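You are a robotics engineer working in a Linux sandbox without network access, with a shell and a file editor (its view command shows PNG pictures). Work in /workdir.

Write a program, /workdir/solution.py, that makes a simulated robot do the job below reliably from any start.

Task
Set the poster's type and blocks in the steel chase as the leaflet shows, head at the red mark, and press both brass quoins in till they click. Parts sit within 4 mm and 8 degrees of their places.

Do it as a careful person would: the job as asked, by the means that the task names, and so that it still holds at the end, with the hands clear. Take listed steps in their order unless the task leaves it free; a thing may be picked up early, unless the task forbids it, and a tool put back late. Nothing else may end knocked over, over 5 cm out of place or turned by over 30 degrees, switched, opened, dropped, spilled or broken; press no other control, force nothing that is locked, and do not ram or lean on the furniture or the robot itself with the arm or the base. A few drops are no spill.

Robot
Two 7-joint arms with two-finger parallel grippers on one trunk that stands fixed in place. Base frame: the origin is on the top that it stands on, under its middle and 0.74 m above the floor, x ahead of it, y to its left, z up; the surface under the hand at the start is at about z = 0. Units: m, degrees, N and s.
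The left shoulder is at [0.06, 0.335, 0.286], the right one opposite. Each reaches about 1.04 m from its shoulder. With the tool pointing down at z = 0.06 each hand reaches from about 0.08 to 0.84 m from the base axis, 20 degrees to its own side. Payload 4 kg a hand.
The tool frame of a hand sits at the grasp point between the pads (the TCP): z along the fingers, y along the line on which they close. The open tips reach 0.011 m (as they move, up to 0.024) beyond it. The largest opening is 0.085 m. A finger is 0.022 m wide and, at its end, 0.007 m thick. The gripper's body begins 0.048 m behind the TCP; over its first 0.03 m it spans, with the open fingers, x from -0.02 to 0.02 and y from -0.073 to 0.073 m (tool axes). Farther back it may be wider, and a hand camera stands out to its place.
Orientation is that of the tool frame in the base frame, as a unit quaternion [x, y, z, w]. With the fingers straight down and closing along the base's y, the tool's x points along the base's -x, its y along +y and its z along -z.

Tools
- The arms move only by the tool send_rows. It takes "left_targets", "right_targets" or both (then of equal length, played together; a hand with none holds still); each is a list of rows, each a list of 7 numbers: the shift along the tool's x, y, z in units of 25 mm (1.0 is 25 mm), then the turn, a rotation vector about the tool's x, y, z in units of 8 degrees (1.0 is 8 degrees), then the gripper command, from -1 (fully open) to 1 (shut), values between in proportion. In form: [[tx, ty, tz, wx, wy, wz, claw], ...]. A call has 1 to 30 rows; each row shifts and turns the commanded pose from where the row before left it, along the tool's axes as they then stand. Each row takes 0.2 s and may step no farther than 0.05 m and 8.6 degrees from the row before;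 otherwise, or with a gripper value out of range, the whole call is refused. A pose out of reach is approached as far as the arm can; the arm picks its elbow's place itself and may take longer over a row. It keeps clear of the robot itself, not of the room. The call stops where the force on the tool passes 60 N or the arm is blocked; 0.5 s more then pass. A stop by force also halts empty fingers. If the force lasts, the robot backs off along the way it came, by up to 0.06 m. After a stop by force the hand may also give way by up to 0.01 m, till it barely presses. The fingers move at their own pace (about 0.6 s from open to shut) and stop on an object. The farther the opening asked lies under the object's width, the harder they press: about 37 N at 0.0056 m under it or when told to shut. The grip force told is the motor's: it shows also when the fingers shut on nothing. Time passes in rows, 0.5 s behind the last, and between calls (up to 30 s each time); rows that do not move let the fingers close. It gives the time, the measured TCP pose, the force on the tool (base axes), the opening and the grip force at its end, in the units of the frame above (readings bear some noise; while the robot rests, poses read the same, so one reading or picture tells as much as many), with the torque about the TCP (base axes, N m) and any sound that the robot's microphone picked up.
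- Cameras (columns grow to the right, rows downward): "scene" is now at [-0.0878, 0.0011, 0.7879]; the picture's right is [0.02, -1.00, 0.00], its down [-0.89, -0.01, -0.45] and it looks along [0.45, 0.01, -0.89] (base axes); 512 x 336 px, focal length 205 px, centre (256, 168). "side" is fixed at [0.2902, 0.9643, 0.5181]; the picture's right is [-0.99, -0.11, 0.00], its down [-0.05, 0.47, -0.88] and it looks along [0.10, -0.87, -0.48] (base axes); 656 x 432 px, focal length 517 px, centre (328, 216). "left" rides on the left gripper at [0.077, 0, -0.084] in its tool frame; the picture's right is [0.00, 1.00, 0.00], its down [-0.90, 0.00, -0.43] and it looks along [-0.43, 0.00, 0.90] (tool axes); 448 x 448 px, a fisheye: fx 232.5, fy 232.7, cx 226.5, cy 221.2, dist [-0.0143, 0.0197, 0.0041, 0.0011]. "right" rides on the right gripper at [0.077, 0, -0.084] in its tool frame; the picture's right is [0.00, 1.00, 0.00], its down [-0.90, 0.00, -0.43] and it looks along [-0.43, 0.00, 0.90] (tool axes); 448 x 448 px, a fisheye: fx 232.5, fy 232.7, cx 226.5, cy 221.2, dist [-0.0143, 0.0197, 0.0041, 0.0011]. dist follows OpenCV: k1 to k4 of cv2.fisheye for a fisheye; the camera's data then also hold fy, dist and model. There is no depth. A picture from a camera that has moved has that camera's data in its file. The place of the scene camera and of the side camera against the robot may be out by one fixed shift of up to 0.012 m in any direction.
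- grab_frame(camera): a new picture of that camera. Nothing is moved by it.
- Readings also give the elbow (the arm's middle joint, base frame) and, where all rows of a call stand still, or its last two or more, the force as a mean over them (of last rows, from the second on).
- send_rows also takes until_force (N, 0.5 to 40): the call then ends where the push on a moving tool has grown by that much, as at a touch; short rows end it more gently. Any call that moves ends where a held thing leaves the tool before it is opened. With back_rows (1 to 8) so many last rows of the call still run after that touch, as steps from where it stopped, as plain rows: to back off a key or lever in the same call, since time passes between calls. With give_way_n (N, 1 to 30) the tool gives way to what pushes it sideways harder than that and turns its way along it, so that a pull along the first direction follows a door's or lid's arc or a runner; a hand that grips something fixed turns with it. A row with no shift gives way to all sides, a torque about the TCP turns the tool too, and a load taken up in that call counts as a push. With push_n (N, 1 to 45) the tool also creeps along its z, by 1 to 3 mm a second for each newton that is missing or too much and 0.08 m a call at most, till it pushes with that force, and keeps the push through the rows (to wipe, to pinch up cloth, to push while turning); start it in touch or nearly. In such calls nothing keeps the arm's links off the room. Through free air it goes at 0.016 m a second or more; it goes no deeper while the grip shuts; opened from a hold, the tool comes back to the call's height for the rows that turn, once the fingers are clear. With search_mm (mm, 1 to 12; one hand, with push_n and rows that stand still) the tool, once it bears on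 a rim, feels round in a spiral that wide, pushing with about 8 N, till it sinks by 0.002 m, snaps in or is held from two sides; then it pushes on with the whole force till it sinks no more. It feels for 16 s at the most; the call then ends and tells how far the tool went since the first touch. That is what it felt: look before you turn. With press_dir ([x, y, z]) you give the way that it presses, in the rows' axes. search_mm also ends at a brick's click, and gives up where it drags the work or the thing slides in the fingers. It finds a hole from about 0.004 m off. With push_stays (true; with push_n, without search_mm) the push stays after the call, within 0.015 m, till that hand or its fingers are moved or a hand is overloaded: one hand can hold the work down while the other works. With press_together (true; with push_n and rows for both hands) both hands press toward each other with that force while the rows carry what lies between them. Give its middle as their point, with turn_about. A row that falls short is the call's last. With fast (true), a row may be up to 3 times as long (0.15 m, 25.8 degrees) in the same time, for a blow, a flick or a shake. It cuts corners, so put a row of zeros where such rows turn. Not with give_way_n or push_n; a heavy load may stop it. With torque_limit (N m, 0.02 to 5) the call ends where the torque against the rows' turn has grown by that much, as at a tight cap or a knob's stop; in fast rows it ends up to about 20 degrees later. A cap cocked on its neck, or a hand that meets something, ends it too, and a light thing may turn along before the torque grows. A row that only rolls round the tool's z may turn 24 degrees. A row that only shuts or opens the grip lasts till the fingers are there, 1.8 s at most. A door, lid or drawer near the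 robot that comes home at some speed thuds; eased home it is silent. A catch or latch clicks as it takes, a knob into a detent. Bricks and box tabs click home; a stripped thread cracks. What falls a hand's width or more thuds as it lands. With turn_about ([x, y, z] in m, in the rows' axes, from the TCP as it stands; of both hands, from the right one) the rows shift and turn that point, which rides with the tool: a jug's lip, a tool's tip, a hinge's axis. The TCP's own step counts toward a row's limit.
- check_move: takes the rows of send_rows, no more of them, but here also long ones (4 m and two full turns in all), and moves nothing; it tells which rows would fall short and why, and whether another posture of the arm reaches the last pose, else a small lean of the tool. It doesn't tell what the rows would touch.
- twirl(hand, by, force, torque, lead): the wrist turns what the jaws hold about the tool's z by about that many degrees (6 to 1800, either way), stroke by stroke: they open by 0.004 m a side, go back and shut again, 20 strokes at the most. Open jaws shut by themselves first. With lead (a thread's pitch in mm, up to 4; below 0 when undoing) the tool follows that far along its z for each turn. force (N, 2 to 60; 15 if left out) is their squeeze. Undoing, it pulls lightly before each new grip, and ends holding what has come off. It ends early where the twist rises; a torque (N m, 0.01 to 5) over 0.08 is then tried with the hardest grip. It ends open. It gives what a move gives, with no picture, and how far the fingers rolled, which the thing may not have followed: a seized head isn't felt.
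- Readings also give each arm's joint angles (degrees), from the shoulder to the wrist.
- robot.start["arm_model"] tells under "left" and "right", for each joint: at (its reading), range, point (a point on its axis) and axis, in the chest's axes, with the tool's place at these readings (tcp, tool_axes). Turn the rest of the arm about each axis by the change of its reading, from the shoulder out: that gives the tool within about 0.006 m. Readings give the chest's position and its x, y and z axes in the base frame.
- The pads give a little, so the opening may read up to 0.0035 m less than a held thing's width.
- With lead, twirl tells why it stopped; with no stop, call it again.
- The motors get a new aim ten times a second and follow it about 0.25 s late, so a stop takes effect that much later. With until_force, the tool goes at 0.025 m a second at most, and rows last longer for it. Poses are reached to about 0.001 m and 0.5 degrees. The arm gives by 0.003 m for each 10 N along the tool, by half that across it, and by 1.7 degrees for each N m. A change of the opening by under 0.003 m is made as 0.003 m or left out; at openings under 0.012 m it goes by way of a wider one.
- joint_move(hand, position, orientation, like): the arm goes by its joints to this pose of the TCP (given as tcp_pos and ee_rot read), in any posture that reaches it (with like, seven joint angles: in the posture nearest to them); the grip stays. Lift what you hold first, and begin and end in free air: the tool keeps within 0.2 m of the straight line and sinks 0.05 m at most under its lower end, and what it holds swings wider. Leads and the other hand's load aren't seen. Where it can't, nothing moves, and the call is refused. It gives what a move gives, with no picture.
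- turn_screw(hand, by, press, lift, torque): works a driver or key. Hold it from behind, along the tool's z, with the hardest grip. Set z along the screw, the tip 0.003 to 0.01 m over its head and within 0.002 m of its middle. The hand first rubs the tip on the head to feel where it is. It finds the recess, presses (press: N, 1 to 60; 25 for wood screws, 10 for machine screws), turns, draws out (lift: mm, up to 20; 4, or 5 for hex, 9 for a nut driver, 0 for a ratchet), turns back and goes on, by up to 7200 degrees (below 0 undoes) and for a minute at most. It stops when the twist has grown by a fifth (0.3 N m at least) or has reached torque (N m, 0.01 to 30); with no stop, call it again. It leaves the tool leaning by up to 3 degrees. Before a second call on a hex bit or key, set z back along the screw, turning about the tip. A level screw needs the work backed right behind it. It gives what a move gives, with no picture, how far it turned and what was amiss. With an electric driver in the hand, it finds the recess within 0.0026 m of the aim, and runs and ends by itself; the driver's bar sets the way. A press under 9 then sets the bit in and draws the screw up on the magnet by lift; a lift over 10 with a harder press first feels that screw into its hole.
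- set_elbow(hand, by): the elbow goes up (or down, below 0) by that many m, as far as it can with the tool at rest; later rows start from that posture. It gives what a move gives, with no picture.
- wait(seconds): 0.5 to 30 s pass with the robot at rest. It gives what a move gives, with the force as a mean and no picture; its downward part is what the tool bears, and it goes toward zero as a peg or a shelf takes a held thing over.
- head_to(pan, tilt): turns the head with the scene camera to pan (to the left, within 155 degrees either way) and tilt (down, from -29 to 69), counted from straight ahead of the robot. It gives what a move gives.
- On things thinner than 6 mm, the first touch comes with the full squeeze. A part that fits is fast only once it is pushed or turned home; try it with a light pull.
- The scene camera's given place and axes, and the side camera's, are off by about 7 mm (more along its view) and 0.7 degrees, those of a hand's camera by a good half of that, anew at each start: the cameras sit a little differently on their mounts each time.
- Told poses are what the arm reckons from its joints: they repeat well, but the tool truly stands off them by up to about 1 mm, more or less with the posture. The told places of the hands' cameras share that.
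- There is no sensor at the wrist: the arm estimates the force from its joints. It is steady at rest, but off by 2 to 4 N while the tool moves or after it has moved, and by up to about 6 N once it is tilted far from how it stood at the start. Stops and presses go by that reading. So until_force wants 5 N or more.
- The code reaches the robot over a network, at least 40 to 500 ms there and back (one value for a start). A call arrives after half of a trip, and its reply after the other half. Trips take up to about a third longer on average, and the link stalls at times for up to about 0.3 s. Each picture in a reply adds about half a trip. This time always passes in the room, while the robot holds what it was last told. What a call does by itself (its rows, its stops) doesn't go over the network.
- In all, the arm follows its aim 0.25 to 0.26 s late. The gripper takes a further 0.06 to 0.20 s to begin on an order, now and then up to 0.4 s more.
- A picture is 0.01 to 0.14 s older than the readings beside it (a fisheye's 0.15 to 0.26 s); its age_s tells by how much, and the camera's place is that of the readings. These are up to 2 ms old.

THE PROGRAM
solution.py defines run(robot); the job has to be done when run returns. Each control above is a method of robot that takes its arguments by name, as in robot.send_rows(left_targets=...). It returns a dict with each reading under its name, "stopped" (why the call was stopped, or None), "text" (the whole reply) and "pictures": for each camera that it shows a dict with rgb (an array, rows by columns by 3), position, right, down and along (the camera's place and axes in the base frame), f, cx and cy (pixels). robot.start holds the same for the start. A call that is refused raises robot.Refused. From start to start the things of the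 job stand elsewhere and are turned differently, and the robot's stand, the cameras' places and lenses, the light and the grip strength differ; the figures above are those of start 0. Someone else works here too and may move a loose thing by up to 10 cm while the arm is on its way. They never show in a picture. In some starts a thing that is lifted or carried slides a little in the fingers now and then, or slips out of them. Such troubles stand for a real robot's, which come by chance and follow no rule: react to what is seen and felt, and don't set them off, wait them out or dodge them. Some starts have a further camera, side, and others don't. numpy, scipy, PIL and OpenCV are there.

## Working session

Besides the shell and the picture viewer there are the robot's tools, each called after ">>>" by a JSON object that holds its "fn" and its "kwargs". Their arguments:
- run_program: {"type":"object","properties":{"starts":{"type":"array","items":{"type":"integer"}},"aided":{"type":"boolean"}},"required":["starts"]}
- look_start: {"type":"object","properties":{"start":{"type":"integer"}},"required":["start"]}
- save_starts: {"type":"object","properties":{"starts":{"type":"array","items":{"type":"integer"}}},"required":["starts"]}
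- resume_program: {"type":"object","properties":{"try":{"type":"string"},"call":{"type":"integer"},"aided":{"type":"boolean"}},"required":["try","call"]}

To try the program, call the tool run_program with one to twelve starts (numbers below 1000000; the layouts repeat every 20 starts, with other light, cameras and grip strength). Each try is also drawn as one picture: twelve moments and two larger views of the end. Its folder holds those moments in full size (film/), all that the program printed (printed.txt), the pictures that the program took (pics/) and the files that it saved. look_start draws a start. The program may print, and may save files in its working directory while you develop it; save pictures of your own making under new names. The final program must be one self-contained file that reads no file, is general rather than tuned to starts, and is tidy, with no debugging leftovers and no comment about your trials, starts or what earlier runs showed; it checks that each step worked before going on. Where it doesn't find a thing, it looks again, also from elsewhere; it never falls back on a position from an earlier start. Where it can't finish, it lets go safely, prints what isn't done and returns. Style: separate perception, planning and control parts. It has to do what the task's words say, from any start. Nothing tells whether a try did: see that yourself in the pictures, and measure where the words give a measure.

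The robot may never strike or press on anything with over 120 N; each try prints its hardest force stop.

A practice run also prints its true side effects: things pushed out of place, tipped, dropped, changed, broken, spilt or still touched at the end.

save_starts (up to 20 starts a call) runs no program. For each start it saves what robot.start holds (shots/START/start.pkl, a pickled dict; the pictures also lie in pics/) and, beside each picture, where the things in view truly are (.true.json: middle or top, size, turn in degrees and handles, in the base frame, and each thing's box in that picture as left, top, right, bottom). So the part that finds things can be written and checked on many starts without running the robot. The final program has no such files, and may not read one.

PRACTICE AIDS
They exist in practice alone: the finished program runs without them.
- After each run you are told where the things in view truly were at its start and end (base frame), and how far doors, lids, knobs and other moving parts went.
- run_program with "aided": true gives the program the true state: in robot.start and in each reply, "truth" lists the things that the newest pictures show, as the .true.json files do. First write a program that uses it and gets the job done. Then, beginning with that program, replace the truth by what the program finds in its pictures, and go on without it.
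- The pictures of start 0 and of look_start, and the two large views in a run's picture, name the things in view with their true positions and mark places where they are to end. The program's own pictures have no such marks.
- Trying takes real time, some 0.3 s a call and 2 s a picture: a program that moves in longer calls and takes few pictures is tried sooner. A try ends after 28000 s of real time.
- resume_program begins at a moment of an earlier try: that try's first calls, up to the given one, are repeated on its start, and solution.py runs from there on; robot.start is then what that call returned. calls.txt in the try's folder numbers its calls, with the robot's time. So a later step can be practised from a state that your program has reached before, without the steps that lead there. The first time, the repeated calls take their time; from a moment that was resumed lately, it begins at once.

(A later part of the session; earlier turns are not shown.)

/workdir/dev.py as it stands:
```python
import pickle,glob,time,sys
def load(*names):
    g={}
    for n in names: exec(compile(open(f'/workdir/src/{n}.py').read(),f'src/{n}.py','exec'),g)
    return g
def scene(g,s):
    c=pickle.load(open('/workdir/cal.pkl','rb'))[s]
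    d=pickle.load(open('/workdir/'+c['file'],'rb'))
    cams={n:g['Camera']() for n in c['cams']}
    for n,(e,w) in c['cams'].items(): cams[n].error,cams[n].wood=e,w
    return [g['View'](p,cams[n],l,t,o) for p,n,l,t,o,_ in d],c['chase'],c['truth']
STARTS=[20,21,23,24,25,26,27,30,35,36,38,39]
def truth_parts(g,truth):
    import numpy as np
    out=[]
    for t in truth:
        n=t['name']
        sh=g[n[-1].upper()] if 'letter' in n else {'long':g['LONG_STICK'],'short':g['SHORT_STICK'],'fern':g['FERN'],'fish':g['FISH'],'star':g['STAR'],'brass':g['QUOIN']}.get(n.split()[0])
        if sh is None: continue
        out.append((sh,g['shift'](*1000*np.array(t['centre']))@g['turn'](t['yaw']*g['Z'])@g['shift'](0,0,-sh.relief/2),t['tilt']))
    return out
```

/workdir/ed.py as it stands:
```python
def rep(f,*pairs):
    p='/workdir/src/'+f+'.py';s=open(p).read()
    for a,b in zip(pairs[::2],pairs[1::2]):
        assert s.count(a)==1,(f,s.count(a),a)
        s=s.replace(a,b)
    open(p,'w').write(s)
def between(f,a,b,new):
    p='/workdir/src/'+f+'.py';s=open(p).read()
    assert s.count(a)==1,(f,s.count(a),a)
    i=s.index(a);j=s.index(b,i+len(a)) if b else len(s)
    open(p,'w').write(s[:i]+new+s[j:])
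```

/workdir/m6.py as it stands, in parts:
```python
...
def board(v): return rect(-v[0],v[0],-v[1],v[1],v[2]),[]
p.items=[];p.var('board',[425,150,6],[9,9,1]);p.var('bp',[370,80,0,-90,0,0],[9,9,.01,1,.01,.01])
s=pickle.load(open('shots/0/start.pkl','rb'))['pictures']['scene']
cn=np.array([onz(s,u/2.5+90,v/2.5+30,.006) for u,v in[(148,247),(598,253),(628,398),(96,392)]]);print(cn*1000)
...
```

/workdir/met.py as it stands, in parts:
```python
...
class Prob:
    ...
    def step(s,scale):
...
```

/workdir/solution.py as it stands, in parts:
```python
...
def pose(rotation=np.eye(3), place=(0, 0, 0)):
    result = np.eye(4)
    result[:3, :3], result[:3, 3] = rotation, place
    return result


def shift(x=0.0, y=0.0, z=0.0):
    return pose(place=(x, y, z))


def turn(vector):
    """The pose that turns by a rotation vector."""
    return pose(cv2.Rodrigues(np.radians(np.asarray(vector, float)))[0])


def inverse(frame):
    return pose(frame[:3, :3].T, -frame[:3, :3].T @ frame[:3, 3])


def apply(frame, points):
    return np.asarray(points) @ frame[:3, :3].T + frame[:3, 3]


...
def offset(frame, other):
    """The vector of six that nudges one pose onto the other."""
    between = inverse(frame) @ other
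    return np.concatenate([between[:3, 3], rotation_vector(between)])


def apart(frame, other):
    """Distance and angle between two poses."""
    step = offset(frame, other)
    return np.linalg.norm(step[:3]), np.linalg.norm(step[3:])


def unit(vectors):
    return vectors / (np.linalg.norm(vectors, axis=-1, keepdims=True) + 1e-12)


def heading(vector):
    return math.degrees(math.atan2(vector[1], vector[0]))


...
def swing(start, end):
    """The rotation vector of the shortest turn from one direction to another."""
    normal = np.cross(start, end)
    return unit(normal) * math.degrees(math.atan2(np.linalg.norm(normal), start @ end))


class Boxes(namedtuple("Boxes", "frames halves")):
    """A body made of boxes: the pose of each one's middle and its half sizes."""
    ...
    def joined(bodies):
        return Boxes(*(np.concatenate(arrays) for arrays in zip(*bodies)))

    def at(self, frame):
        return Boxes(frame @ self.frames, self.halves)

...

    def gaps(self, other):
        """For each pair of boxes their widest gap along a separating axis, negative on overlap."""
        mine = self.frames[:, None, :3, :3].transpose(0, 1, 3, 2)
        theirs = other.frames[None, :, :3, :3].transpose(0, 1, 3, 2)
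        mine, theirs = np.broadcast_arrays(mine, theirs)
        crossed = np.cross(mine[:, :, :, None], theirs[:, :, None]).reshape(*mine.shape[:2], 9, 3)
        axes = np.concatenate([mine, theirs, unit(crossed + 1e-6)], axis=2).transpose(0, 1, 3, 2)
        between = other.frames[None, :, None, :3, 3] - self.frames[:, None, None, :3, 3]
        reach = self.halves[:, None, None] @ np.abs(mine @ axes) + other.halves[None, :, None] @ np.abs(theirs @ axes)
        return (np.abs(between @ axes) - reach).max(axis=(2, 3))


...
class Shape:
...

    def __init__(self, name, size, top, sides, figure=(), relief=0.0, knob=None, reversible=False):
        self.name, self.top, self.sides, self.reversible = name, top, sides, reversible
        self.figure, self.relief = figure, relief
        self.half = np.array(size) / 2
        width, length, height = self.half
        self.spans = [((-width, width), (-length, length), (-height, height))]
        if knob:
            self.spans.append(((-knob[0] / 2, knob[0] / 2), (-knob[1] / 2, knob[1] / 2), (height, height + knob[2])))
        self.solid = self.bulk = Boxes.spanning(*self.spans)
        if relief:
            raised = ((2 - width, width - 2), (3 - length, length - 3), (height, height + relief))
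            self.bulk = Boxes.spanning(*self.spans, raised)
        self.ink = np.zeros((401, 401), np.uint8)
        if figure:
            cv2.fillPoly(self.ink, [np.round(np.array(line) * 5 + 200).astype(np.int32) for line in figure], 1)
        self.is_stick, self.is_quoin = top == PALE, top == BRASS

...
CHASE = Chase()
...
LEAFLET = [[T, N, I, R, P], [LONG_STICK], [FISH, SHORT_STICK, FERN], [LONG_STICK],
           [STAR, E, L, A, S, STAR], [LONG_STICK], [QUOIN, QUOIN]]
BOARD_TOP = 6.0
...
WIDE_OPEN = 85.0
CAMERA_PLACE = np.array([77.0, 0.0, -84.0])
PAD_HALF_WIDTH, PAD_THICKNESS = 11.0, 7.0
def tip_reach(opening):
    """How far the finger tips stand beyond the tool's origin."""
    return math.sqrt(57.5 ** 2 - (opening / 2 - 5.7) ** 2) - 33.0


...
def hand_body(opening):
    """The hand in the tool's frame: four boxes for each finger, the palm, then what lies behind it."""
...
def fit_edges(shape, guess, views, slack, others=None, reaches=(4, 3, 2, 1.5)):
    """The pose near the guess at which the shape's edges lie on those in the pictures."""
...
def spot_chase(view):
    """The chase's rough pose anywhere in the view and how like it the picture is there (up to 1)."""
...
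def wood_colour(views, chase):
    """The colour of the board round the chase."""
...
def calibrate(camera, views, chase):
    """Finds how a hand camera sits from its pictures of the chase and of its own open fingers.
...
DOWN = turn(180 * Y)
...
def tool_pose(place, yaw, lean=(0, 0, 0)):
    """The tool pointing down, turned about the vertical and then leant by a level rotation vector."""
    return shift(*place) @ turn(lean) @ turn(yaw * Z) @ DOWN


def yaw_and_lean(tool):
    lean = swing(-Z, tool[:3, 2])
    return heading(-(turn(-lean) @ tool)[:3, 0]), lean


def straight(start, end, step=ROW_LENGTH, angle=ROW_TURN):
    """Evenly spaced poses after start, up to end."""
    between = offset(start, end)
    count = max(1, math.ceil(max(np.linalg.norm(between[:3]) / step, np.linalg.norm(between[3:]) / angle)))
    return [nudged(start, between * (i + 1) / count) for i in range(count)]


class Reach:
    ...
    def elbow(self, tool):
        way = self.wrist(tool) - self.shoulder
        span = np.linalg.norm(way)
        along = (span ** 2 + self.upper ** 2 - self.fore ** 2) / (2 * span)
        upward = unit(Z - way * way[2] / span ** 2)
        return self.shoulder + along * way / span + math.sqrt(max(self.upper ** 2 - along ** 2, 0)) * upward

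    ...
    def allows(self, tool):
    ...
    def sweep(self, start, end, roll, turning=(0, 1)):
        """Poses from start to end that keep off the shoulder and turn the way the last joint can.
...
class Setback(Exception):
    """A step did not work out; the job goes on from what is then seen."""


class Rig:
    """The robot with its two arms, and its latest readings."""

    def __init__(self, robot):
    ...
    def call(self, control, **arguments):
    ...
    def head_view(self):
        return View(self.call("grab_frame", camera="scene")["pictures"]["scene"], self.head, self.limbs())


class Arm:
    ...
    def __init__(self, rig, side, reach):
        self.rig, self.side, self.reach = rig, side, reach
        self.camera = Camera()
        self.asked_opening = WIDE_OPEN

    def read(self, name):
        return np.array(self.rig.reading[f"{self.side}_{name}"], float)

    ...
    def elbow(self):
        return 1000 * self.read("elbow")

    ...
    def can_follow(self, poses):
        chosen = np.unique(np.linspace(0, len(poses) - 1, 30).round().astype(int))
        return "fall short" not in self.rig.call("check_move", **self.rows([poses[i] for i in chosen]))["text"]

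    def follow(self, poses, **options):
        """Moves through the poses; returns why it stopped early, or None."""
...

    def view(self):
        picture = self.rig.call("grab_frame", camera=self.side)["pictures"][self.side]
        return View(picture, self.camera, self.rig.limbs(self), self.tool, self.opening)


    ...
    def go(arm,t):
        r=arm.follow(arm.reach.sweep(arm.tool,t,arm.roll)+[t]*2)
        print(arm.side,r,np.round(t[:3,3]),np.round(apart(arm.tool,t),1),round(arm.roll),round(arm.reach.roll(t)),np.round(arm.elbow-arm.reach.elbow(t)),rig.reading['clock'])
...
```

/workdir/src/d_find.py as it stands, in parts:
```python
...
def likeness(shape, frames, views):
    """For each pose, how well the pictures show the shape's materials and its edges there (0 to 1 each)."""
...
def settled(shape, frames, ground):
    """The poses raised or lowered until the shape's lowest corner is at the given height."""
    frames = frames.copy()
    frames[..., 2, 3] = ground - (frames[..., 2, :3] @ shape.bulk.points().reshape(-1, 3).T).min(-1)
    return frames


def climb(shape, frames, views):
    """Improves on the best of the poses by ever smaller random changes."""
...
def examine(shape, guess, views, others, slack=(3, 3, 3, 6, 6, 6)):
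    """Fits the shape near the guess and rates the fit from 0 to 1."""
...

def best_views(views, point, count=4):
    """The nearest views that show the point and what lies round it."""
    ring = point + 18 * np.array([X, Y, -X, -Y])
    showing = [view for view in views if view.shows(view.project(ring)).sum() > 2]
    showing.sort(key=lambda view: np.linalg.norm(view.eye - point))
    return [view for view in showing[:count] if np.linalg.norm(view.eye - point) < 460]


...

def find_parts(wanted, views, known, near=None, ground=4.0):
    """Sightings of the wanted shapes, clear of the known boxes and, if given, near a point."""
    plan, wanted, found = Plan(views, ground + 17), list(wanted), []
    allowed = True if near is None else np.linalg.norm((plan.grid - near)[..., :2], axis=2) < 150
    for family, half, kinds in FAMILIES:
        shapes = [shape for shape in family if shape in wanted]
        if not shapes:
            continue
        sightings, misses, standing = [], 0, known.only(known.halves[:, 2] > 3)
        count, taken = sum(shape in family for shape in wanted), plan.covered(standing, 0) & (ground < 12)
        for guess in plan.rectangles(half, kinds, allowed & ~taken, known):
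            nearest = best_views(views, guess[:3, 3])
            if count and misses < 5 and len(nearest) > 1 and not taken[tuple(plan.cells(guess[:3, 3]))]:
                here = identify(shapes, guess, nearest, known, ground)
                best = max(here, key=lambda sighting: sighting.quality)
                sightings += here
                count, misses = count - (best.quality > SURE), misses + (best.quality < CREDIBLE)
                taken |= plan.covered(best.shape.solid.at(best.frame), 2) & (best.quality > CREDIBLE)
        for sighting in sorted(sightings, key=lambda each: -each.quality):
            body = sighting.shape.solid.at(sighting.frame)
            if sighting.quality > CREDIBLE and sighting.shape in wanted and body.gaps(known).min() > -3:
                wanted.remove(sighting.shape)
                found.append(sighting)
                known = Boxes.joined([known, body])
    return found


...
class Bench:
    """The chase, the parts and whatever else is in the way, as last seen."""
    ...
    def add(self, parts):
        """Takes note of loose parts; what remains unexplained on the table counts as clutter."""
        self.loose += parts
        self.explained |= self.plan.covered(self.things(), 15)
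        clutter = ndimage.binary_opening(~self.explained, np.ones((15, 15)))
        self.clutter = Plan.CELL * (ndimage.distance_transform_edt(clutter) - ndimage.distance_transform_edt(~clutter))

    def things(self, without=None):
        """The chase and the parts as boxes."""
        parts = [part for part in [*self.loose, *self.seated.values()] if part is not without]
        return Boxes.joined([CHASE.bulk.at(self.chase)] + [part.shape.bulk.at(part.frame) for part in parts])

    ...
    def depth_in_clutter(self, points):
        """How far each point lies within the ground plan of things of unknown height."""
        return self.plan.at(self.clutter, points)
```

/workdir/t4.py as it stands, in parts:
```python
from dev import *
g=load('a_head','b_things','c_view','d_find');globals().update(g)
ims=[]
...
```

View /workdir/v/a.png

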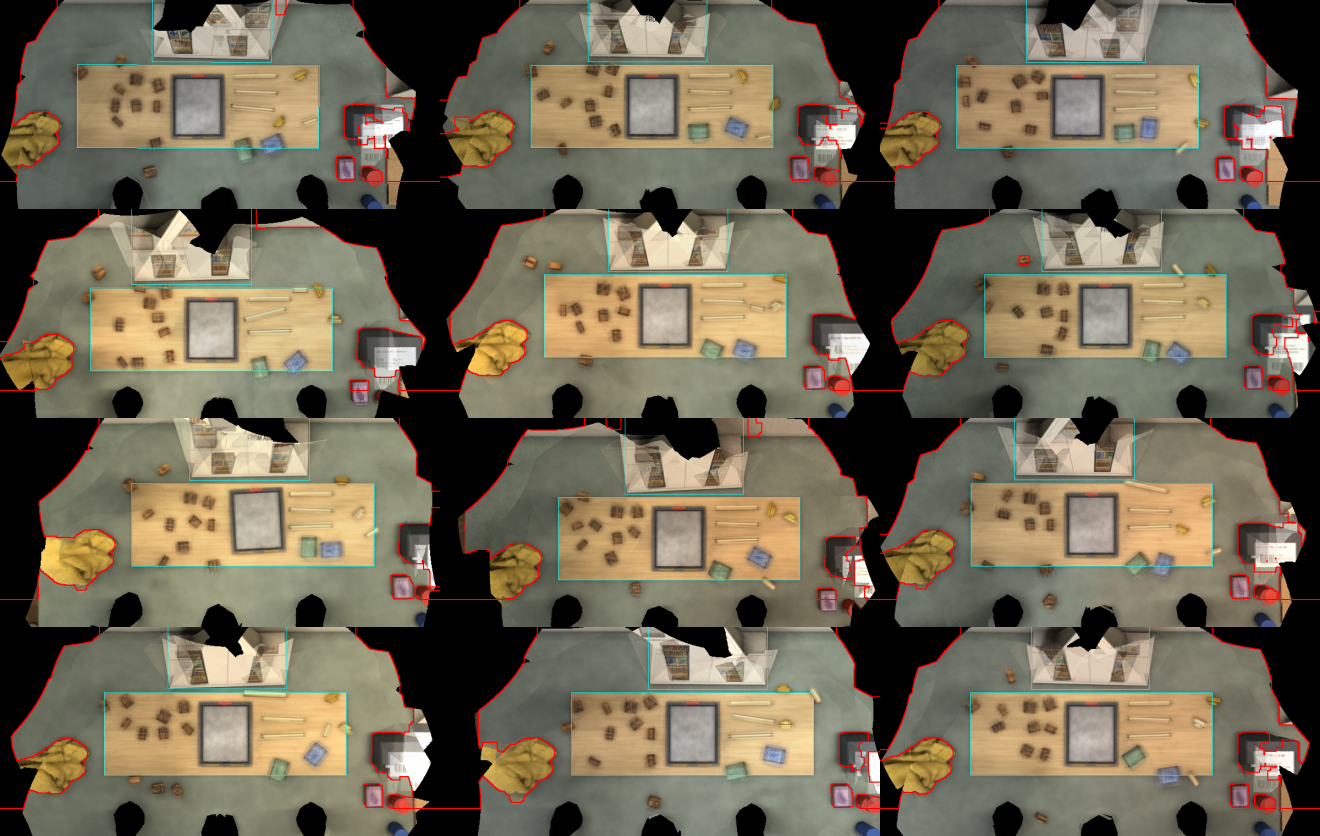

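```bash
cd /workdir && python3 - <<'E'
from ed import *
between('a_head','    def gaps(self',None,'''    def gap(self, other, enough=40.0):
        """The least gap to another body along separating axes, up to `enough`; negative on overlap."""
        between = other.frames[None, :, :3, 3] - self.frames[:, None, :3, 3]
        extents = [np.einsum("nij,nj->ni", np.abs(body.frames[:, :3, :3]), body.halves) for body in (self, other)]
        i, j = np.nonzero((np.abs(between) - extents[0][:, None] - extents[1]).max(2) < enough)
        mine, theirs = self.frames[i, :3, :3].transpose(0, 2, 1), other.frames[j, :3, :3].transpose(0, 2, 1)
        crossed = np.cross(mine[:, :, None], theirs[:, None]).reshape(-1, 9, 3)
        axes = np.concatenate([mine, theirs, unit(crossed + 1e-6)], axis=1).transpose(0, 2, 1)
        reach = self.halves[i, None] @ np.abs(mine @ axes) + other.halves[j, None] @ np.abs(theirs @ axes)
        return (np.abs(between[i, j, None] @ axes) - reach).max(axis=(1, 2)).min(initial=enough)


''')
rep('d_find','body.gaps(known).min() > -3','body.gap(known) > -3','''        clutter = ndimage.binary_opening(~self.explained, np.ones((15, 15)))
''','''        clutter = cv2.morphologyEx(np.uint8(~self.explained), cv2.MORPH_OPEN, np.ones((15, 15)))
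        clutter = cv2.morphologyEx(clutter, cv2.MORPH_CLOSE, np.ones((41, 41))) > 0
''','''    def things(self, without=None):''','''    def forget(self, *parts):
        self.loose = [each for each in self.loose if not any(each is part for part in parts)]

    def missing(self):
        """The shapes of the forme that are neither seated nor known to lie anywhere."""
        shapes = sum(LEAFLET, [])
        for part in [*self.loose, *self.seated.values()]:
            shapes.remove(part.shape)
        return shapes

    def follow_chase(self, view, others=None):
        self.chase = fit_edges(CHASE, self.chase, [view], (2, 2, 0.02, 0.002, 0.002, 1), others, (7, 4, 2, 1.5))

    def recheck(self, part, views):
        """Fits a loose part afresh; returns it, or forgets it if it is not about where it was."""
        self.forget(part)
        others = self.things()
        again = examine(part.shape, part.frame, views, others)
        if again.quality < SURE + 0.08:
            again = max(again, examine(part.shape, climb(part.shape, np.array([part.frame] * 12), views), views, others),
                        key=lambda sighting: sighting.quality)
        if again.quality < CREDIBLE:
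            return None
        self.loose.append(again)
        return again

    def things(self, without=None):''')
E
cat > src/f_plan.py <<'E'
# ---- Where each part goes ----

# A part's place in the chase when all is pushed up to the head and to the left. `beside` is the
# height of what stands left of it; a part that `closes` its line has to enter a tight gap.
Slot = namedtuple("Slot", "shape place beside closes")


def lay_out():
    slots, y = [], CHASE.inner[1]
    for line in LEAFLET:
        x, beside = -CHASE.inner[0], CHASE.rim
        for index, shape in enumerate(line):
            width, length, height = shape.half
            if shape.is_quoin:
                place = np.mean(CHASE.quoin_marks[index][:2]), (y - CHASE.inner[1]) / 2, height
            else:
                place = x + width, y - length, height
            slots.append(Slot(shape, place, beside, index == len(line) - 1 and not shape.is_quoin))
            x, beside = x + 2 * width, 2 * height
        y -= 2 * line[0].half[1]
    return slots


SLOTS = lay_out()


def equal_poses(part):
    return [part.frame, part.frame @ turn(180 * Z)] if part.shape.reversible else [part.frame]


def misfit(part, slot, chase):
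    """The vector of six by which the part is off the slot."""
    return min((offset(chase @ shift(*slot.place), frame) for frame in equal_poses(part)),
               key=lambda error: np.linalg.norm(error[3:]))


def levelled(shape, frame):
    """The pose without any slope that is too slight to tell from none."""
    up = frame[2, :3] * (np.abs(frame[2, :3]) * np.maximum(shape.half, 12) > 1.0)
    return frame @ turn(swing(unit(up), frame[2, :3]))


def near_foot(slot):
    """Whether a finger behind the part would stand over the chase's rim."""
    return slot.place[1] - slot.shape.half[1] < 25 - CHASE.inner[1]


# ---- Choosing grips and ways ----

# `hold` is the tool's pose in the frame of the part, which lies at `frame`; `goal` is where the part
# is put down to be taken afresh, or None if it goes into the chase.
Move = namedtuple("Move", "cost arm part frame hold width opening goal")
HOVER, CARRY_HEIGHT, SIDE_ROOM, LET_GO = 45.0, 44.0, 3.0, 5.0
QUARTER_TURNS = [pose(rotation) for rotation in Rotation.create_group("O").as_matrix().round()]


def hold_at(tip, width, spin=0, pitch=0):
    """The tool's pose with the finger tips, that far apart, round the given point."""
    return shift(*tip) @ turn(pitch * Y) @ turn(spin * Z) @ DOWN @ shift(z=-tip_reach(width))


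def seating_holds(slot):
    """Holds from head to foot that keep the pads clear of the part's neighbours, each with its cost."""
    (_, right), (_, head), (_, top) = slot.shape.spans[-1]
    aside, height = max(PAD_HALF_WIDTH + 1.5 - right, 0), top - 10
    if near_foot(slot) or (slot.closes and aside):
        height = max(height, CHASE.rim + 1.5 - slot.shape.half[2] - 6 * slot.shape.is_stick)
    for spin, pitch in itertools.product((0, 180), (0,) if right < 16 else (0, -14, 14)):
        yield abs(pitch) / 2, hold_at((aside, 0, height + abs(pitch) / 12), 2 * head, spin, pitch), 2 * head


class Planner:
    """Chooses grips, resting places and ways that keep clear of what is known."""

    def __init__(self, arms):
        self.arms, self.bench = arms, None

    def room(self, body, obstacles):
        """The gap round a body; clutter counts as a steep heap."""
        points = body.points(3)
        heap = np.minimum(1.9 * self.bench.depth_in_clutter(points) + 25, 290)
        return min(body.gap(obstacles, 12), (points[..., 2] - heap).min())

    def risk(self, arm, tool, openings, obstacles):
        """The cost of having the hand at this pose, or infinity where it cannot be."""
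        if not (arm.reach.allows(tool) and arm.reach.allows(tool @ shift(z=-HOVER))):
            return math.inf
        bodies = [hand_body(opening).at(tool) for opening in openings]
        room = min(self.room(body, obstacles) for body in bodies)
        if room < 1:
            return math.inf
        points = bodies[0].points(3)
        over_clutter = ((self.bench.depth_in_clutter(points) > -15) & (points[..., 2] < 170)).any()
        return 6 / room + 40 * over_clutter + (arm.reach.roll(tool) / 85) ** 4 + 12 * arm.parked

    def grasp(self, arm, part, frame, hold, width, obstacles):
        """The cheaper way to come round the part: with the fingers well apart or only just."""
        moves = [Move(self.risk(arm, frame @ hold, (opening, width), obstacles) + cost, arm, part, frame, hold, width,
                      opening, None) for opening, cost in ((min(width + 15, WIDE_OPEN), 0), (width + 8, 3))]
        return min(moves, key=lambda move: move.cost)

    def seating_moves(self, part, slot):
        obstacles, seat = self.bench.obstacles(part), self.bench.chase @ shift(*slot.place)
        for arm, (cost, hold, width) in itertools.product(self.arms, seating_holds(slot)):
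            tools = [seat @ shift(0, -back) @ hold for back in (0, 45)]
            if part.frame[2, 2] > 0.8 and all(arm.reach.allows(tool) for tool in tools):
                for frame in equal_poses(part):
                    move = self.grasp(arm, part, levelled(part.shape, frame), hold, width, obstacles)
                    way, spin = apart(frame, seat)
                    far = np.linalg.norm(frame[:3, 3] - arm.reach.shoulder)
                    yield move._replace(cost=move.cost + cost + way / 100 + spin / 60 + (far / 420) ** 4
                                        + (arm.reach.roll(tools[0]) / 85) ** 4)

    def resting_spots(self, part):
        """Roomy points on the board."""
        things, radius = self.bench.things(part), np.hypot(*part.shape.half[:2])
        x, y = self.bench.board_half - radius - 8
        spots = apply(self.bench.board, [(a, b, BOARD_TOP) for a in np.linspace(-x, x, 29) for b in np.linspace(-y, y, 9)])
        rooms = [Boxes(shift(*spot)[None], np.array([[0, 0, 60]])).gap(things, radius + 45) - radius for spot in spots]
        return [(spot, 150 / room) for spot, room in zip(spots, rooms) if room > 8]

    def resting_place(self, move, posture, spots, obstacles):
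        """The move with the best goal at which the part, in that posture, is easy to take again."""
        def awkwardness(spot, crowding):
            radius = np.linalg.norm((spot - move.arm.reach.shoulder)[:2])
            return crowding + max(340 - radius, 0) / 4 + np.linalg.norm(spot - move.frame[:3, 3]) / 50

        best = move._replace(cost=math.inf)
        for spot, crowding in sorted(spots, key=lambda each: awkwardness(*each))[:40]:
            least = move.cost + awkwardness(spot, crowding)
            if least + 5 + 12 * move.arm.parked > best.cost:
                break
            for yaw in range(0, 360, 20):
                goal = settled(move.part.shape, shift(*spot) @ turn(yaw * Z) @ posture, BOARD_TOP + 0.6)
                cost = least + apart(move.frame @ move.hold, goal @ move.hold)[1] / 60 + self.risk(
                    move.arm, goal @ move.hold, (move.width + 10, move.width), obstacles)
                if cost < best.cost:
                    best = move._replace(cost=cost, goal=goal)
        return best

    def staging_move(self, part):
        """The best way to bring the part to a free spot, a quarter turn nearer upright if it is not."""
        obstacles, frame, options = self.bench.obstacles(part), levelled(part.shape, part.frame), []
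        up = np.argmax(np.abs(frame[2, :3]))
        for axes in QUARTER_TURNS:
            width, length, height = np.abs(part.shape.half @ axes[:3, :3])
            if axes[up, 2] * frame[2, up] <= 0 or 2 * length > WIDE_OPEN - 8:
                continue
            face = axes[2, :3]
            tips = [(0, pitch) for pitch in (0, -15, 15, -30, 30, -42, 42)]
            tips += [(side, side * pitch) for side in (-1, 1) for pitch in (35, 45, 55) if side == face[0] or face[2] < 0]
            for (side, pitch), depth, arm in itertools.product(tips, (11, 6), self.arms):
                lean = math.radians(abs(pitch))
                z = max(height - depth, PAD_HALF_WIDTH * math.sin(lean) + 2.2 - height)
                x = side * max(width - depth, PAD_HALF_WIDTH * math.cos(lean) + 2.2 - width)
                move = self.grasp(arm, part, frame, axes @ hold_at((x, 0, z), 2 * length, 0, pitch), 2 * length, obstacles)
                cost = move.cost + abs(pitch) / 10 + (11 - depth) + 30 * (face[2] < 1 and not side)
                options.append((move._replace(cost=cost), turn(-90 * side * Y) @ inverse(axes)))
        spots, best = self.resting_spots(part), None
        for move, posture in sorted(options, key=lambda option: option[0].cost)[:16]:
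            if move.cost < (best.cost - 10 if best else math.inf):
                move = self.resting_place(move, posture, spots, obstacles)
                best = move if move.cost < (best.cost if best else math.inf) else best
        return best

    def next_move(self, parts, slot):
        """Straight into the chase if one of the parts allows it, otherwise by way of a free spot."""
        moves = [move for part in parts for move in self.seating_moves(part, slot) if move.cost < math.inf]
        moves = moves or [move for move in map(self.staging_move, parts) if move]
        return min(moves, key=lambda move: move.cost, default=None)

    def release_point(self, slot, hold, width):
        """How far short of its slot, and how high, the fingers have room to let the part go."""
        obstacles, seat = self.bench.things(), self.bench.chase @ shift(*slot.place)
        farthest = 0 if slot.shape.is_quoin else min(slot.place[1] - slot.shape.half[1] + CHASE.inner[1] - 3, 26)
        body = Boxes.joined([hand_body(width), hand_body(width + LET_GO)]).at(hold)
        for lift in np.arange(0.6, 9):
            for back in np.linspace(min(farthest, 11), farthest, 9):
                if body.at(seat @ shift(0, -back, lift)).gap(obstacles, 3) > 0.5:
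                    return min(back + 1, farthest), lift
        return None

    def ways(self, arm, end, load=None):
        """Clear paths for the tool: up to carrying height, across, and down again."""
        body = hand_body(arm.asked_opening if load is None else round(arm.opening))
        body = body if load is None else Boxes.joined([body, load])
        obstacles = self.bench.obstacles() if self.bench else None
        for height, turning in itertools.product(CARRY_HEIGHT + np.array([0, 50, 130, 220]), ((0, 1), (0.6, 1), (0, 0.4))):
            first, last = (shift(z=max(height - body.at(tool).points()[..., 2].min(), 0)) @ tool for tool in (arm.tool, end))
            across = arm.reach.sweep(first, last, arm.roll, turning)
            if not self.bench or all(self.room(body.at(tool), obstacles) > 4 for tool in across[:-1]):
                yield straight(arm.tool, first) + across + straight(last, end)

    def viewpoints(self, arm, point, height, roll):
        """Tool poses that put the camera over the point, those nearest the given wrist roll first."""
        poses = []
        outward = unit((point - arm.reach.shoulder) * (1, 1, 0))
        for farther, yaw in itertools.product((0, 50, 100), range(0, 360, 15)):
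            tool = tool_pose((0, 0, 0), yaw)
            tool = shift(*(point[0], point[1], height) + farther * outward - apply(tool, CAMERA_PLACE)) @ tool
            if arm.reach.allows(tool):
                poses.append((abs(arm.reach.roll(tool) - roll) + 3 * farther, tool))
        for _, tool in sorted(poses, key=lambda each: each[0]):
            if not self.bench or self.room(hand_body(WIDE_OPEN).at(tool), self.bench.fixtures) > 10:
                yield tool


def entry(slot, back, lift):
    """The part's poses, from its slot, on the way in: down, then left against its neighbour.

    A part that closes a line finds its neighbour with the left end lowered while the right end
    is still above the rim, and only then sinks."""
    if slot.shape.is_quoin:
        return [shift(0, 0, 19), shift(0, 0, lift)]
    if not slot.closes:
        return [shift(SIDE_ROOM, -back, 27), shift(SIDE_ROOM, -back, lift + 0.5), shift(-0.3, -back, lift)]
    right = CHASE.rim + 4.5
    left = min(slot.beside - 4.5, right)
    middle, slope = (left + right) / 2, turn(-Y * math.degrees((right - left) / (2 * slot.shape.half[0])))
    return [shift(SIDE_ROOM, -back, 27) @ slope, shift(SIDE_ROOM, -back, middle) @ slope, shift(-0.5, -back, middle) @ slope,
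            shift(-0.2, -back, max(min(left, 8), lift)), shift(0.4, -back, lift)]


def pushes(part, slot, chase):
    """Start and end poses of the shut fingers for each push that brings the part home."""
    error, (width, length, height) = misfit(part, slot, chase), part.shape.half
    seat, skew = chase @ shift(*slot.place), abs(math.sin(math.radians(error[5])))
    tip = max(height - 4, CHASE.rim + 0.5 - height if near_foot(slot) else -height)
    margin, strokes = 3.5 + PAD_HALF_WIDTH * skew, []
    if error[0] > 1.2 and not slot.closes:
        reach = width + PAD_HALF_WIDTH
        strokes.append([(error[0] + reach + margin, error[1], tip), (reach - 0.4, error[1], tip)])
    reach = length + PAD_THICKNESS
    strokes.append([(0, error[1] - reach - margin, tip), (0, 0.6 - reach, tip)])
    return [[seat @ hold_at(point, 0) for point in stroke] for stroke in strokes]


E
cat > src/h_job.py <<'E'
class Compositor:
    """Does the job part by part, looking at the outcome of each step."""

    def __init__(self, robot):
        self.rig = Rig(robot)
        self.planner = Planner(self.rig.arms)
        self.arm, self.bench = self.rig.arms[0], None

    # ---- Getting about ----

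    def travel(self, end, load=None):
        self.arm.raise_elbow()
        for way in self.planner.ways(self.arm, end, load):
            if self.arm.can_follow(way):
                return self.arm.must_follow(way + [end])
        raise Setback("there is no clear way")

    def park(self):
        side = np.sign(self.arm.reach.shoulder[1])
        self.travel(tool_pose(self.arm.reach.shoulder + (270, 190 * side, 40), -60 * side))
        self.arm.parked = True

    def use(self, arm):
        if arm is not self.arm and not self.arm.parked:
            self.park()
        self.arm, arm.parked = arm, False

    # ---- Looking ----

    def views_from(self, stations):
        """A picture from over each (point, height, wrist roll) that the arm can get to."""
        views, self.arm.asked_opening = [], WIDE_OPEN
        for point, height, roll in stations:
            for tool in itertools.islice(self.planner.viewpoints(self.arm, point, height, roll), 0, 12, 4):
                try:
                    self.travel(tool)
                except Setback:
                    continue
                views.append(self.arm.view())
                break
        return views

    def sweep_side(self, chase):
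        side = np.sign(self.arm.reach.shoulder[1])
        stations = (-130, 150, 50), (80, 170, 30), (80, 310, 0), (-130, 290, 0), (-110, 430, -30), (80, 450, -60)
        return self.views_from([(chase[:3, 3] + (x, side * y, 0), 285, side * roll) for x, y, roll in stations])

    def find_chase(self):
        for pan in (None, 30, -30, 0):
            if pan is not None:
                self.rig.call("head_to", pan=pan, tilt=58)
            chase, match = spot_chase(self.rig.head_view())
            if match > 0.7:
                return chase
            for arm in self.rig.arms:
                self.use(arm)
            self.park()
        raise Setback("the chase is not to be seen")

    def get_bearings(self):
        """Learns both hand cameras at the chase and finds all the parts."""
        chase, views = self.find_chase(), []
        for arm in self.rig.arms[::-1]:
            self.use(arm)
            side = np.sign(arm.reach.shoulder[1])
            close = self.views_from([(chase[:3, 3], height, side * roll) for height, roll in ((250, -110), (165, -40), (210, 50))])
            if len(close) < 2:
                raise Setback("the chase is out of reach")
            seen, match = spot_chase(close[0])
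            chase = calibrate(arm.camera, close, seen if match > 0.7 else chase)
            arm.camera.wood = wood_colour(close, chase)
            views += close + self.sweep_side(chase)
        self.bench = self.planner.bench = Bench(chase, views)
        self.bench.add(find_parts(self.bench.missing(), views, self.bench.things()))

    def search_near(self, point):
        """Looks from three sides and finds the loose parts round the point afresh."""
        bench, roll = self.bench, np.clip(self.arm.roll, -90, 90)
        views = self.views_from([(point + way, 215, roll) for way in ((45, 0, 0), (-35, 55, 0), (-35, -55, 0))])
        if len(views) < 2:
            return
        if np.linalg.norm(point - bench.chase[:3, 3]) < 200:
            bench.follow_chase(views[0])
        bench.forget(*(part for part in bench.loose if np.linalg.norm((part.frame[:3, 3] - point)[:2]) < 125))
        for ground in (4, 16, 28):
            if bench.missing():
                bench.add(find_parts(bench.missing(), views, bench.things(), point, ground))

    def search_everywhere(self):
        views = []
        for arm in sorted(self.rig.arms, key=lambda arm: arm.parked):
            self.use(arm)
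            views += self.views_from([(self.bench.chase[:3, 3], 260, 0)]) + self.sweep_side(self.bench.chase)
        self.bench.forget(*self.bench.loose)
        for ground in (4, 20):
            self.bench.add(find_parts(self.bench.missing(), views, self.bench.things(), None, ground))

    def look_at(self, part):
        """Checks the part from where the hand is; if it is gone, searches round its place."""
        view = self.arm.view()
        if np.linalg.norm((part.frame - self.bench.chase)[:2, 3]) < 120:
            self.bench.follow_chase(view, self.bench.things())
        seen = self.bench.recheck(part, [view])
        if not seen:
            self.search_near(part.frame[:3, 3])
        return seen

    # ---- Handling one part ----

    def pick(self, move):
        arm, grasp = self.arm, move.frame @ move.hold
        arm.must_follow(straight(arm.tool, grasp @ shift(z=-22)))
        if arm.creep([grasp]):
            raise Setback("the fingers met something", grasp[:3, 3])
        arm.grip(0)
        self.bench.forget(move.part)
        if not -4.5 < arm.opening - move.width < 2:
            raise Setback("the grip is not as wide as the part", grasp[:3, 3])

    def carry(self, move, goal):
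        """Brings the part over the goal and returns how it then sits in the fingers."""
        shape, arm = move.part.shape, self.arm
        load = shape.bulk.at(inverse(move.hold))
        self.travel(settled(shape, goal, CARRY_HEIGHT) @ move.hold, load)
        view = arm.view()
        seen = find_in_hand(shape, move.hold, view)
        if np.linalg.norm((goal - self.bench.chase)[:2, 3]) < 120:
            self.bench.follow_chase(view, Boxes.joined([self.bench.things(), load.at(arm.tool)]))
        return seen

    def let_go(self, move, hold, wider):
        """Opens the fingers, notes where the part should now lie and draws the hand back."""
        arm, shape = self.arm, move.part.shape
        frame = arm.tool @ inverse(hold)
        arm.grip(move.width + wider)
        ground = BOARD_TOP if move.goal is not None else self.bench.chase[2, 3]
        self.bench.add([Sighting(0, shape, settled(shape, levelled(shape, frame), ground))])
        arm.must_follow(straight(arm.tool, arm.tool @ shift(z=-25), 13))

    def put_down(self, move):
        hold = self.carry(move, move.goal)
        self.arm.must_follow(straight(self.arm.tool, shift(z=10) @ move.goal @ hold))
        self.arm.creep([move.goal @ hold])
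        self.let_go(move, hold, 10)

    def set_in(self, move, slot):
        arm, planned = self.arm, self.planner.release_point(slot, move.hold, move.width) or (0, 0)
        hold = self.carry(move, self.bench.chase @ shift(*slot.place) @ entry(slot, *planned)[0])
        release = self.planner.release_point(slot, hold, move.width)
        if not release:
            raise Setback("the fingers have no room in the chase", self.bench.chase[:3, 3])
        way = [self.bench.chase @ shift(*slot.place) @ step @ hold for step in entry(slot, *release)]
        arm.must_follow(straight(arm.tool, way[0]))
        if arm.creep(way[1:]) and apart(arm.tool, way[-1])[0] > 4:
            raise Setback("the part caught on the way in", self.bench.chase[:3, 3])
        self.let_go(move, hold, LET_GO)

    def push_home(self, part, slot):
        arm = self.arm
        arm.grip(0)
        for start, end in pushes(part, slot, self.bench.chase):
            spin = turn(180 * Z * (start[:3, 0] @ arm.tool[:3, 0] < 0))
            self.travel(shift(z=14) @ start @ spin)
            arm.creep([start @ spin, end @ spin])
            away = shift(*3 * unit((start - end)[:3, 3])) @ arm.tool
            arm.must_follow([away] + straight(away, shift(z=25) @ away))
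        self.bench.forget(part)
        self.bench.add([Sighting(0, part.shape, self.bench.chase @ shift(*slot.place))])

    def inspect(self, part):
        self.arm.asked_opening = WIDE_OPEN
        self.travel(tool_pose(part.frame[:3, 3] + 62 * Z, yaw_and_lean(self.arm.tool)[0]))
        self.look_at(part)

    def advance(self, slot):
        """Takes the one step that brings this slot nearer to being filled."""
        bench = self.bench
        parts = [part for part in bench.loose if part.shape is slot.shape]
        if not parts:
            return self.search_everywhere()
        for part in parts:
            error = misfit(part, slot, bench.chase)
            flat = abs(error[2]) < 3 and np.abs(error[3:5]).max() < 7
            if flat and is_home(error, slot):
                if not part.quality:
                    return self.inspect(part)
                bench.forget(part)
                bench.seated[slot] = part
                return None
            if flat and not slot.shape.is_quoin and -2 < error[0] < 8 and -30 < error[1] < 3 and abs(error[5]) < 10:
                return self.push_home(part, slot)
        move = self.planner.next_move(parts, slot)
        if not move:
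            raise Setback("no grip fits", parts[0].frame[:3, 3])
        self.use(move.arm)
        self.arm.asked_opening = move.opening
        self.travel(move.frame @ move.hold @ shift(z=-HOVER))
        part = self.look_at(move.part)
        if part:
            frame = min(equal_poses(part), key=lambda each: apart(each, move.frame)[1])
            move = move._replace(part=part, frame=levelled(part.shape, frame))
            self.pick(move)
            if move.goal is None:
                self.set_in(move, slot)
            else:
                self.put_down(move)
        return None

    def recover(self, setback):
        arm = self.arm
        arm.grip(min(arm.opening + 8, WIDE_OPEN))
        arm.follow(straight(arm.tool, shift(z=40) @ arm.tool))
        self.search_near(arm.tool[:3, 3] if setback.where is None else setback.where)

    def fill(self, slot):
        for _ in range(14):
            try:
                self.advance(slot)
            except Setback as setback:
                self.recover(setback)
            if slot in self.bench.seated:
                return
        raise Setback(f"the {slot.shape.name} would not go in")

    def work(self):
        self.get_bearings()
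        for slot in SLOTS:
            self.fill(slot)
        self.park()


def run(robot):
    compositor = Compositor(robot)
    try:
        compositor.work()
    except Setback as setback:
        print("Not done:", setback)
E
python3 - <<'E'
from ed import *
rep('g_ctl','''the job goes on from what is then seen."""
''','''the job goes on from what is then seen."""

    def __init__(self, reason, where=None):
        super().__init__(reason)
        self.where = where
''','''        self.asked_opening = WIDE_OPEN
''','''        self.asked_opening, self.parked = WIDE_OPEN, False
''','''    def view(self):''','''    def must_follow(self, poses):
        stopped = self.follow(poses)
        if stopped:
            raise Setback(stopped)

    def creep(self, corners):
        """Moves slowly from pose to pose until something resists; returns why it stopped, or None."""
        poses = [each for a, b in zip([self.tool] + corners, corners) for each in straight(a, b, 4, 1.5) + [b]]
        return self.follow(poses, until_force=10)

    def grip(self, opening):
        self.asked_opening = opening
        self.follow([self.tool])

    def raise_elbow(self):
        sag = self.reach.elbow(self.tool) - self.elbow
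        if np.linalg.norm(sag) > 140 and self.tool[2, 3] > 55:
            self.rig.call("set_elbow", hand=self.side, by=sag[2] / 1000)

    def view(self):''')
rep('d_find','''def best_views(''','''def find_in_hand(shape, hold, view):
    """How the part sits between the fingers now, where it may have slid or swung since it was gripped."""
    flat = np.abs(hold[:3, 1]) > 0.7
    slack = np.concatenate([np.where(flat, 0.5, 1.5), np.where(flat, 3, 0.3)])
    seen = examine(shape, view.tool @ inverse(hold), [view], None, slack)
    if seen.quality < SURE + 0.08:
        steps = itertools.product(np.arange(-8, 9, 2), np.arange(-2, 11, 2), np.arange(-30, 31, 3))
        frames = np.array([view.tool @ shift(x, 0, z + 16) @ turn(pitch * Y) @ shift(z=-16) @ inverse(hold)
                           for x, z, pitch in steps])
        slid = examine(shape, frames[likeness(shape, frames, [view]).sum(0).argmax()], [view], None, slack)
        seen = slid if slid.quality > seen.quality + 0.03 else seen
    return inverse(seen.frame) @ view.tool


def best_views(''')
rep('f_plan','''def levelled(''','''def is_home(error, slot):
    sideways = 3.0 if slot.closes or slot.shape.is_quoin else 1.2
    return abs(error[0]) < sideways and abs(error[1]) < (1.8 if slot.shape.is_quoin else 1.2) and abs(error[5]) < 3


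def levelled(''')
E
cat > src/z_dev.py <<'E'


# DEV
import sys, time, pickle, traceback
_LOG = open('log.txt', 'w', buffering=1); _VIEWS = []; _C = []
def _p(*a): print(f"{_C[0].rig.reading['clock']:.0f}" if _C else '', *a, file=_LOG)
def _r(a, n=1): return np.round(np.asarray(a, float), n).tolist()
def _wrap(owner, name, show):
    f = owner[name] if isinstance(owner, dict) else getattr(owner, name)
    def g(*a, **k):
        r = f(*a, **k); show(r, *a, **k); return r
    owner.__setitem__(name, g) if isinstance(owner, dict) else setattr(owner, name, g)
def _pre(owner, name, show):
    f = getattr(owner, name)
    def g(*a, **k):
        show(*a, **k); return f(*a, **k)
    setattr(owner, name, g)
_N = [0]
def _call(r, rig, control, **k):
    _N[0] += 1
    snd = {x: r[x] for x in r if 'sound' in x or 'heard' in x}
    if r.get('stopped') or any(snd.values()): _p('  #', _N[0], control, r.get('stopped'), snd)
    if control == 'set_elbow': _p('  elbow', round(k['by'], 3))
    if control == 'check_move' and 'fall short' in r['text']: _p('  check', r['text'][:130].replace('\n', ' '))
_wrap(Rig, 'call', _call)
def _view(r, v, picture, camera, limbs, tool=None, opening=85):
    b = _C[0].bench if _C else None
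    _VIEWS.append(dict(picture=dict(picture), limbs=limbs, tool=tool, opening=opening, camera=camera.__dict__, call=_N[0], chase=b and b.chase,
                       parts=b and [(x.shape.name, x.frame) for x in [*b.loose, *b.seated.values()]], truth=_C[0].rig.reading.get('truth')))
_wrap(View, '__init__', _view)
_wrap(Compositor, '__init__', lambda r, c, robot: _C.append(c))
_wrap(globals(), 'find_parts', lambda r, w, *a: _p('find', len(r), 'of', len(w), [(x.shape.name, round(float(x.quality), 2), _r(x.frame[:3, 3], 0), _r(x.frame[2, 2])) for x in sorted(r, key=lambda x: x.quality)[:3]]))
_Q = [0]
_wrap(globals(), 'examine', lambda r, *a: _Q.append(round(float(r.quality), 2)))
_wrap(globals(), 'find_in_hand', lambda r, s, h, v: _p('  inhand v', len(_VIEWS) - 1, _Q[-1], r is not None and _r(offset(inverse(h), inverse(r)))))
_wrap(Bench, 'recheck', lambda r, b, p, v: _p('  recheck v', len(_VIEWS) - 1, p.shape.name, (round(float(r.quality), 2), _r(offset(p.frame, r.frame))) if r else ('LOST', _Q[-2:])))
_wrap(Bench, 'follow_chase', lambda r, b, *a: _p('  chase', _r(b.chase[:3, 3]), _r(heading(b.chase[:3, 0]), 2)))
_pre(Compositor, 'pick', lambda c, m: _p('PICK #', _N[0], m.part.shape.name, m.arm.side, 'cost', _r(m.cost), 'at', _r(m.frame[:3, 3], 0), 'lean', _r(np.linalg.norm(yaw_and_lean(m.frame @ m.hold)[1]), 0), 'roll', _r(m.arm.roll, 0), 'goal', m.goal is not None and _r(m.goal[:3, 3], 0)))
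_wrap(Compositor, 'pick', lambda r, c, m: _p('  width', _r(c.arm.opening - m.width), 'err', _r(offset(m.frame @ m.hold, c.arm.tool))))
_wrap(Arm, 'creep', lambda r, a, cs, *x, **k: _p('  creep', _r(offset(cs[-1], a.tool)[:3]), 'F', _r(a.read('force'), 0)))
_pre(Compositor, 'recover', lambda c, s: _p('SETBACK #', _N[0], s))
_pre(Compositor, 'push_home', lambda c, p, s: _p('  push from', _r(misfit(p, s, c.bench.chase))))
_wrap(Compositor, 'fill', lambda r, c, s: _p('SEATED #', _N[0], s.shape.name, _r(misfit(c.bench.seated[s], s, c.bench.chase)), 'cpu', round(time.process_time())))
_run = run
def run(robot):
    try: _run(robot)
    except Exception: traceback.print_exc(file=_LOG); traceback.print_exc()
    finally: pickle.dump(_VIEWS, open('views.pkl', 'wb'))
E
cat > mk.sh <<'E'
cd /workdir; cat src/[a-h]_*.py $@ > solution.py; python3 -c "import ast;ast.parse(open('/workdir/solution.py').read())"; wc -l solution.py
E
cat > t5.py <<'E'
from dev import *
g=load('a_head','b_things','c_view','d_find','e_arm','f_plan','g_ctl');globals().update(g)
import os
class Rb: start=pickle.load(open('shots/0/start.pkl','rb'))
rig=Rig(Rb)
for s in [int(a) for a in sys.argv[1:]]:
    V,ch,tr=scene(g,s);B=Bench(ch,V[1:]);fn=f'v/found{s}.pkl';names={x.name:x for x in sum(LEAFLET,[])}
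    if not os.path.exists(fn): pickle.dump([(x.shape.name,x.frame) for x in find_parts(B.missing(),V[1:],B.things())],open(fn,'wb'))
    B.add([Sighting(1,names[n],f) for n,f in pickle.load(open(fn,'rb'))]);PL=Planner(rig.arms);PL.bench=B;o=[];t=time.time()
    rig.arms[0].parked=False;rig.arms[1].parked=True
    for slot in SLOTS:
        for k in range(4):
            m=PL.next_move([p for p in B.loose if p.shape is slot.shape],slot)
            if not m: o.append('NONE '+slot.shape.name);break
            for a in rig.arms: a.parked=a is not m.arm
            B.forget(m.part);lean=np.linalg.norm(yaw_and_lean(m.frame@m.hold)[1])
            o.append(f"{slot.shape.name.replace('letter ','')[:4]}:{m.arm.side[0]}{m.cost:.0f}"+(f"/{lean:.0f}" if lean>1 else '')+('>' if m.goal is not None else ''))
            if m.goal is None:
                r=PL.release_point(slot,m.hold,m.width)
                if s==20 or not r: o[-1]+=str(r and np.round(r,1))
                break
            B.add([Sighting(1,slot.shape,shift(z=-.6)@m.goal)])
        B.seated[slot]=Sighting(1,slot.shape,ch@shift(*slot.place))
    print(s,round(time.time()-t),*o,flush=True)
E
python3 t5.py 20 21 23 24 25 26 > o1.txt & python3 t5.py 27 30 35 36 38 39 > o2.txt; wait; cat o1.txt o2.txt
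```

```text
20 3 T:l10/4[12.   0.6] N:l6[12.   0.6] I:l10[12.   0.6] R:l17/30> R:l12[12.   0.6] P:l5[12.   0.6] long:l9[21.4  0.6] fish:l16[12.   0.6] shor:l19[19.5  0.6] fern:l7/9[12.   0.6] long:l10[23.2  0.6] star:l5[12.   0.6] E:l7[12.   0.6] L:l4[12.   0.6] A:l12[12.   0.6] S:r22[12.   0.6] star:l22/10[12.   0.6] long:l11[17.4  5.6] quoi:l35> quoi:l35> quoi:l35> quoi:l35> quoi:l35> quoi:l35> quoi:l35> quoi:l35>
21 23 T:l11 N:l15/14 I:l17/27> I:l6 R:l6 P:l5 long:l10 fish:l13 shor:l12/15> shor:l10/15> shor:l10/15> shor:l10/15> fern:l6 long:l12 star:l6 E:l8 L:l5 A:l15/14 S:l4 star:l12 long:l12 quoi:l39/15> quoi:l38/15> quoi:l38/15> quoi:l38/15> quoi:l38/15> quoi:l38/15> quoi:l38/15> quoi:l38/15>
23 20 T:l8 N:l5 I:l6 R:l20/31> R:l11 P:l6 long:l12 fish:l15 shor:l16/6 fern:l5 long:l14> long:l8 star:l8 E:l8 L:l10 A:l13 S:r24 star:l22/10 long:l10 quoi:l39/15> quoi:l38/15> quoi:l38/15> quoi:l38/15> quoi:l38/15> quoi:l38/15> quoi:l38/15> quoi:l38/15>
24 31 T:l10 N:l7 I:r31 R:r20 P:r12 long:r6 fish:l32 shor:r21 fern:r13/10 long:r6 star:l21/13 E:l8 L:l5 A:l10/15> A:l13 S:r19 star:r9/15> star:l20 long:l11 quoi:l39/15> quoi:l38/15> quoi:l38/15> quoi:l38/15> quoi:l38/15> quoi:l38/15> quoi:l38/15> quoi:l38/15>
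25 22 T:l10 N:l6 I:l7 R:r33/5 P:r11 long:r5 fish:l25 shor:l14/15> shor:r19 fern:r14/14 long:r6 star:l18 E:l5 L:l13 A:l16 S:l4 star:l36> star:l24/35> star:l9 long:l15 quoi:l45/30> quoi:l41/30> quoi:l41/30> quoi:l41/30> quoi:l41/30> quoi:l41/30> quoi:l41/30> quoi:l41/30>
26 20 T:l13/13 N:l6 I:r31 R:r11 P:r16 long:r6 fish:l32 shor:r24/7 fern:r12/14 long:r6 star:l20 E:l13 L:l8 A:l6 S:l4 star:l10/15> star:l8 long:l14 quoi:l39/15> quoi:l38/15> quoi:l38/15> quoi:l38/15> quoi:l38/15> quoi:l38/15> quoi:l38/15> quoi:l38/15>
27 3 T:l9/13 N:l6 I:r23 R:r12 P:r10 long:r6 fish:l38/17 shor:r22 fern:r12/15 long:r9/5 star:r15 E:r10 L:r5 A:r8 S:r6 star:l23 long:r19 quoi:r36> quoi:r35> quoi:r35> quoi:r35> quoi:r35> quoi:r35> quoi:r35> quoi:r35>
30 4 T:l12 N:l5 I:r25 R:r16 P:r9 long:r6 fish:l36/14 shor:r47/34> shor:r9 fern:r10/14 long:r7 star:l19 E:l5 L:l5 A:l5 S:r20 star:r16 long:r5 quoi:r29/45> quoi:r9 quoi:r31/35> quoi:r7
35 11 T:l12/12 N:l6 I:l14/30> I:l7 R:r22 P:r12 long:r5 fish:l29 shor:r61/12 fern:r14/14 long:r6 star:l20 E:l13 L:l7> L:l5 A:l11 S:r22/14 star:r49/42> star:r42/42> star:r42/42> star:r42/42> long:r7 quoi:r26/45> quoi:r9 quoi:r36> quoi:r35> quoi:r35> quoi:r35>
36 15 T:l13 N:l5 I:l50/30> I:l35> I:l35> I:l35> R:r24 P:r11 long:r6 fish:r15/14 shor:r8 fern:r13/12 long:r6 star:l19 E:l6 L:l5 A:l6 S:r19 star:l21 NONE long stick quoi:l44/30> quoi:l41/30> quoi:l41/30> quoi:l41/30> quoi:l41/30> quoi:l41/30> quoi:l41/30> quoi:l41/30>
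38 3 T:l12 N:l6 I:r25 R:r15/14 P:r13 long:r7 fish:r13/14 shor:r13/14 fern:l34/4 long:r19 star:r12 E:r9 L:r5 A:r9 S:r5 star:l61/10 long:r19 quoi:r28/45> quoi:r8 quoi:r41> quoi:r35> quoi:r35> quoi:r35>
39 2 T:l9 N:l6 I:l24/42> I:l8 R:l6 P:l12 long:l11 fish:l19/4 shor:l14/6> shor:l17 fern:l6 long:l13 star:l6 E:l7 L:l12 A:l6 S:l5 star:l14 long:l12/2 quoi:l19/45> quoi:r20 quoi:r37/12> quoi:r35> quoi:r35> quoi:r35>
```

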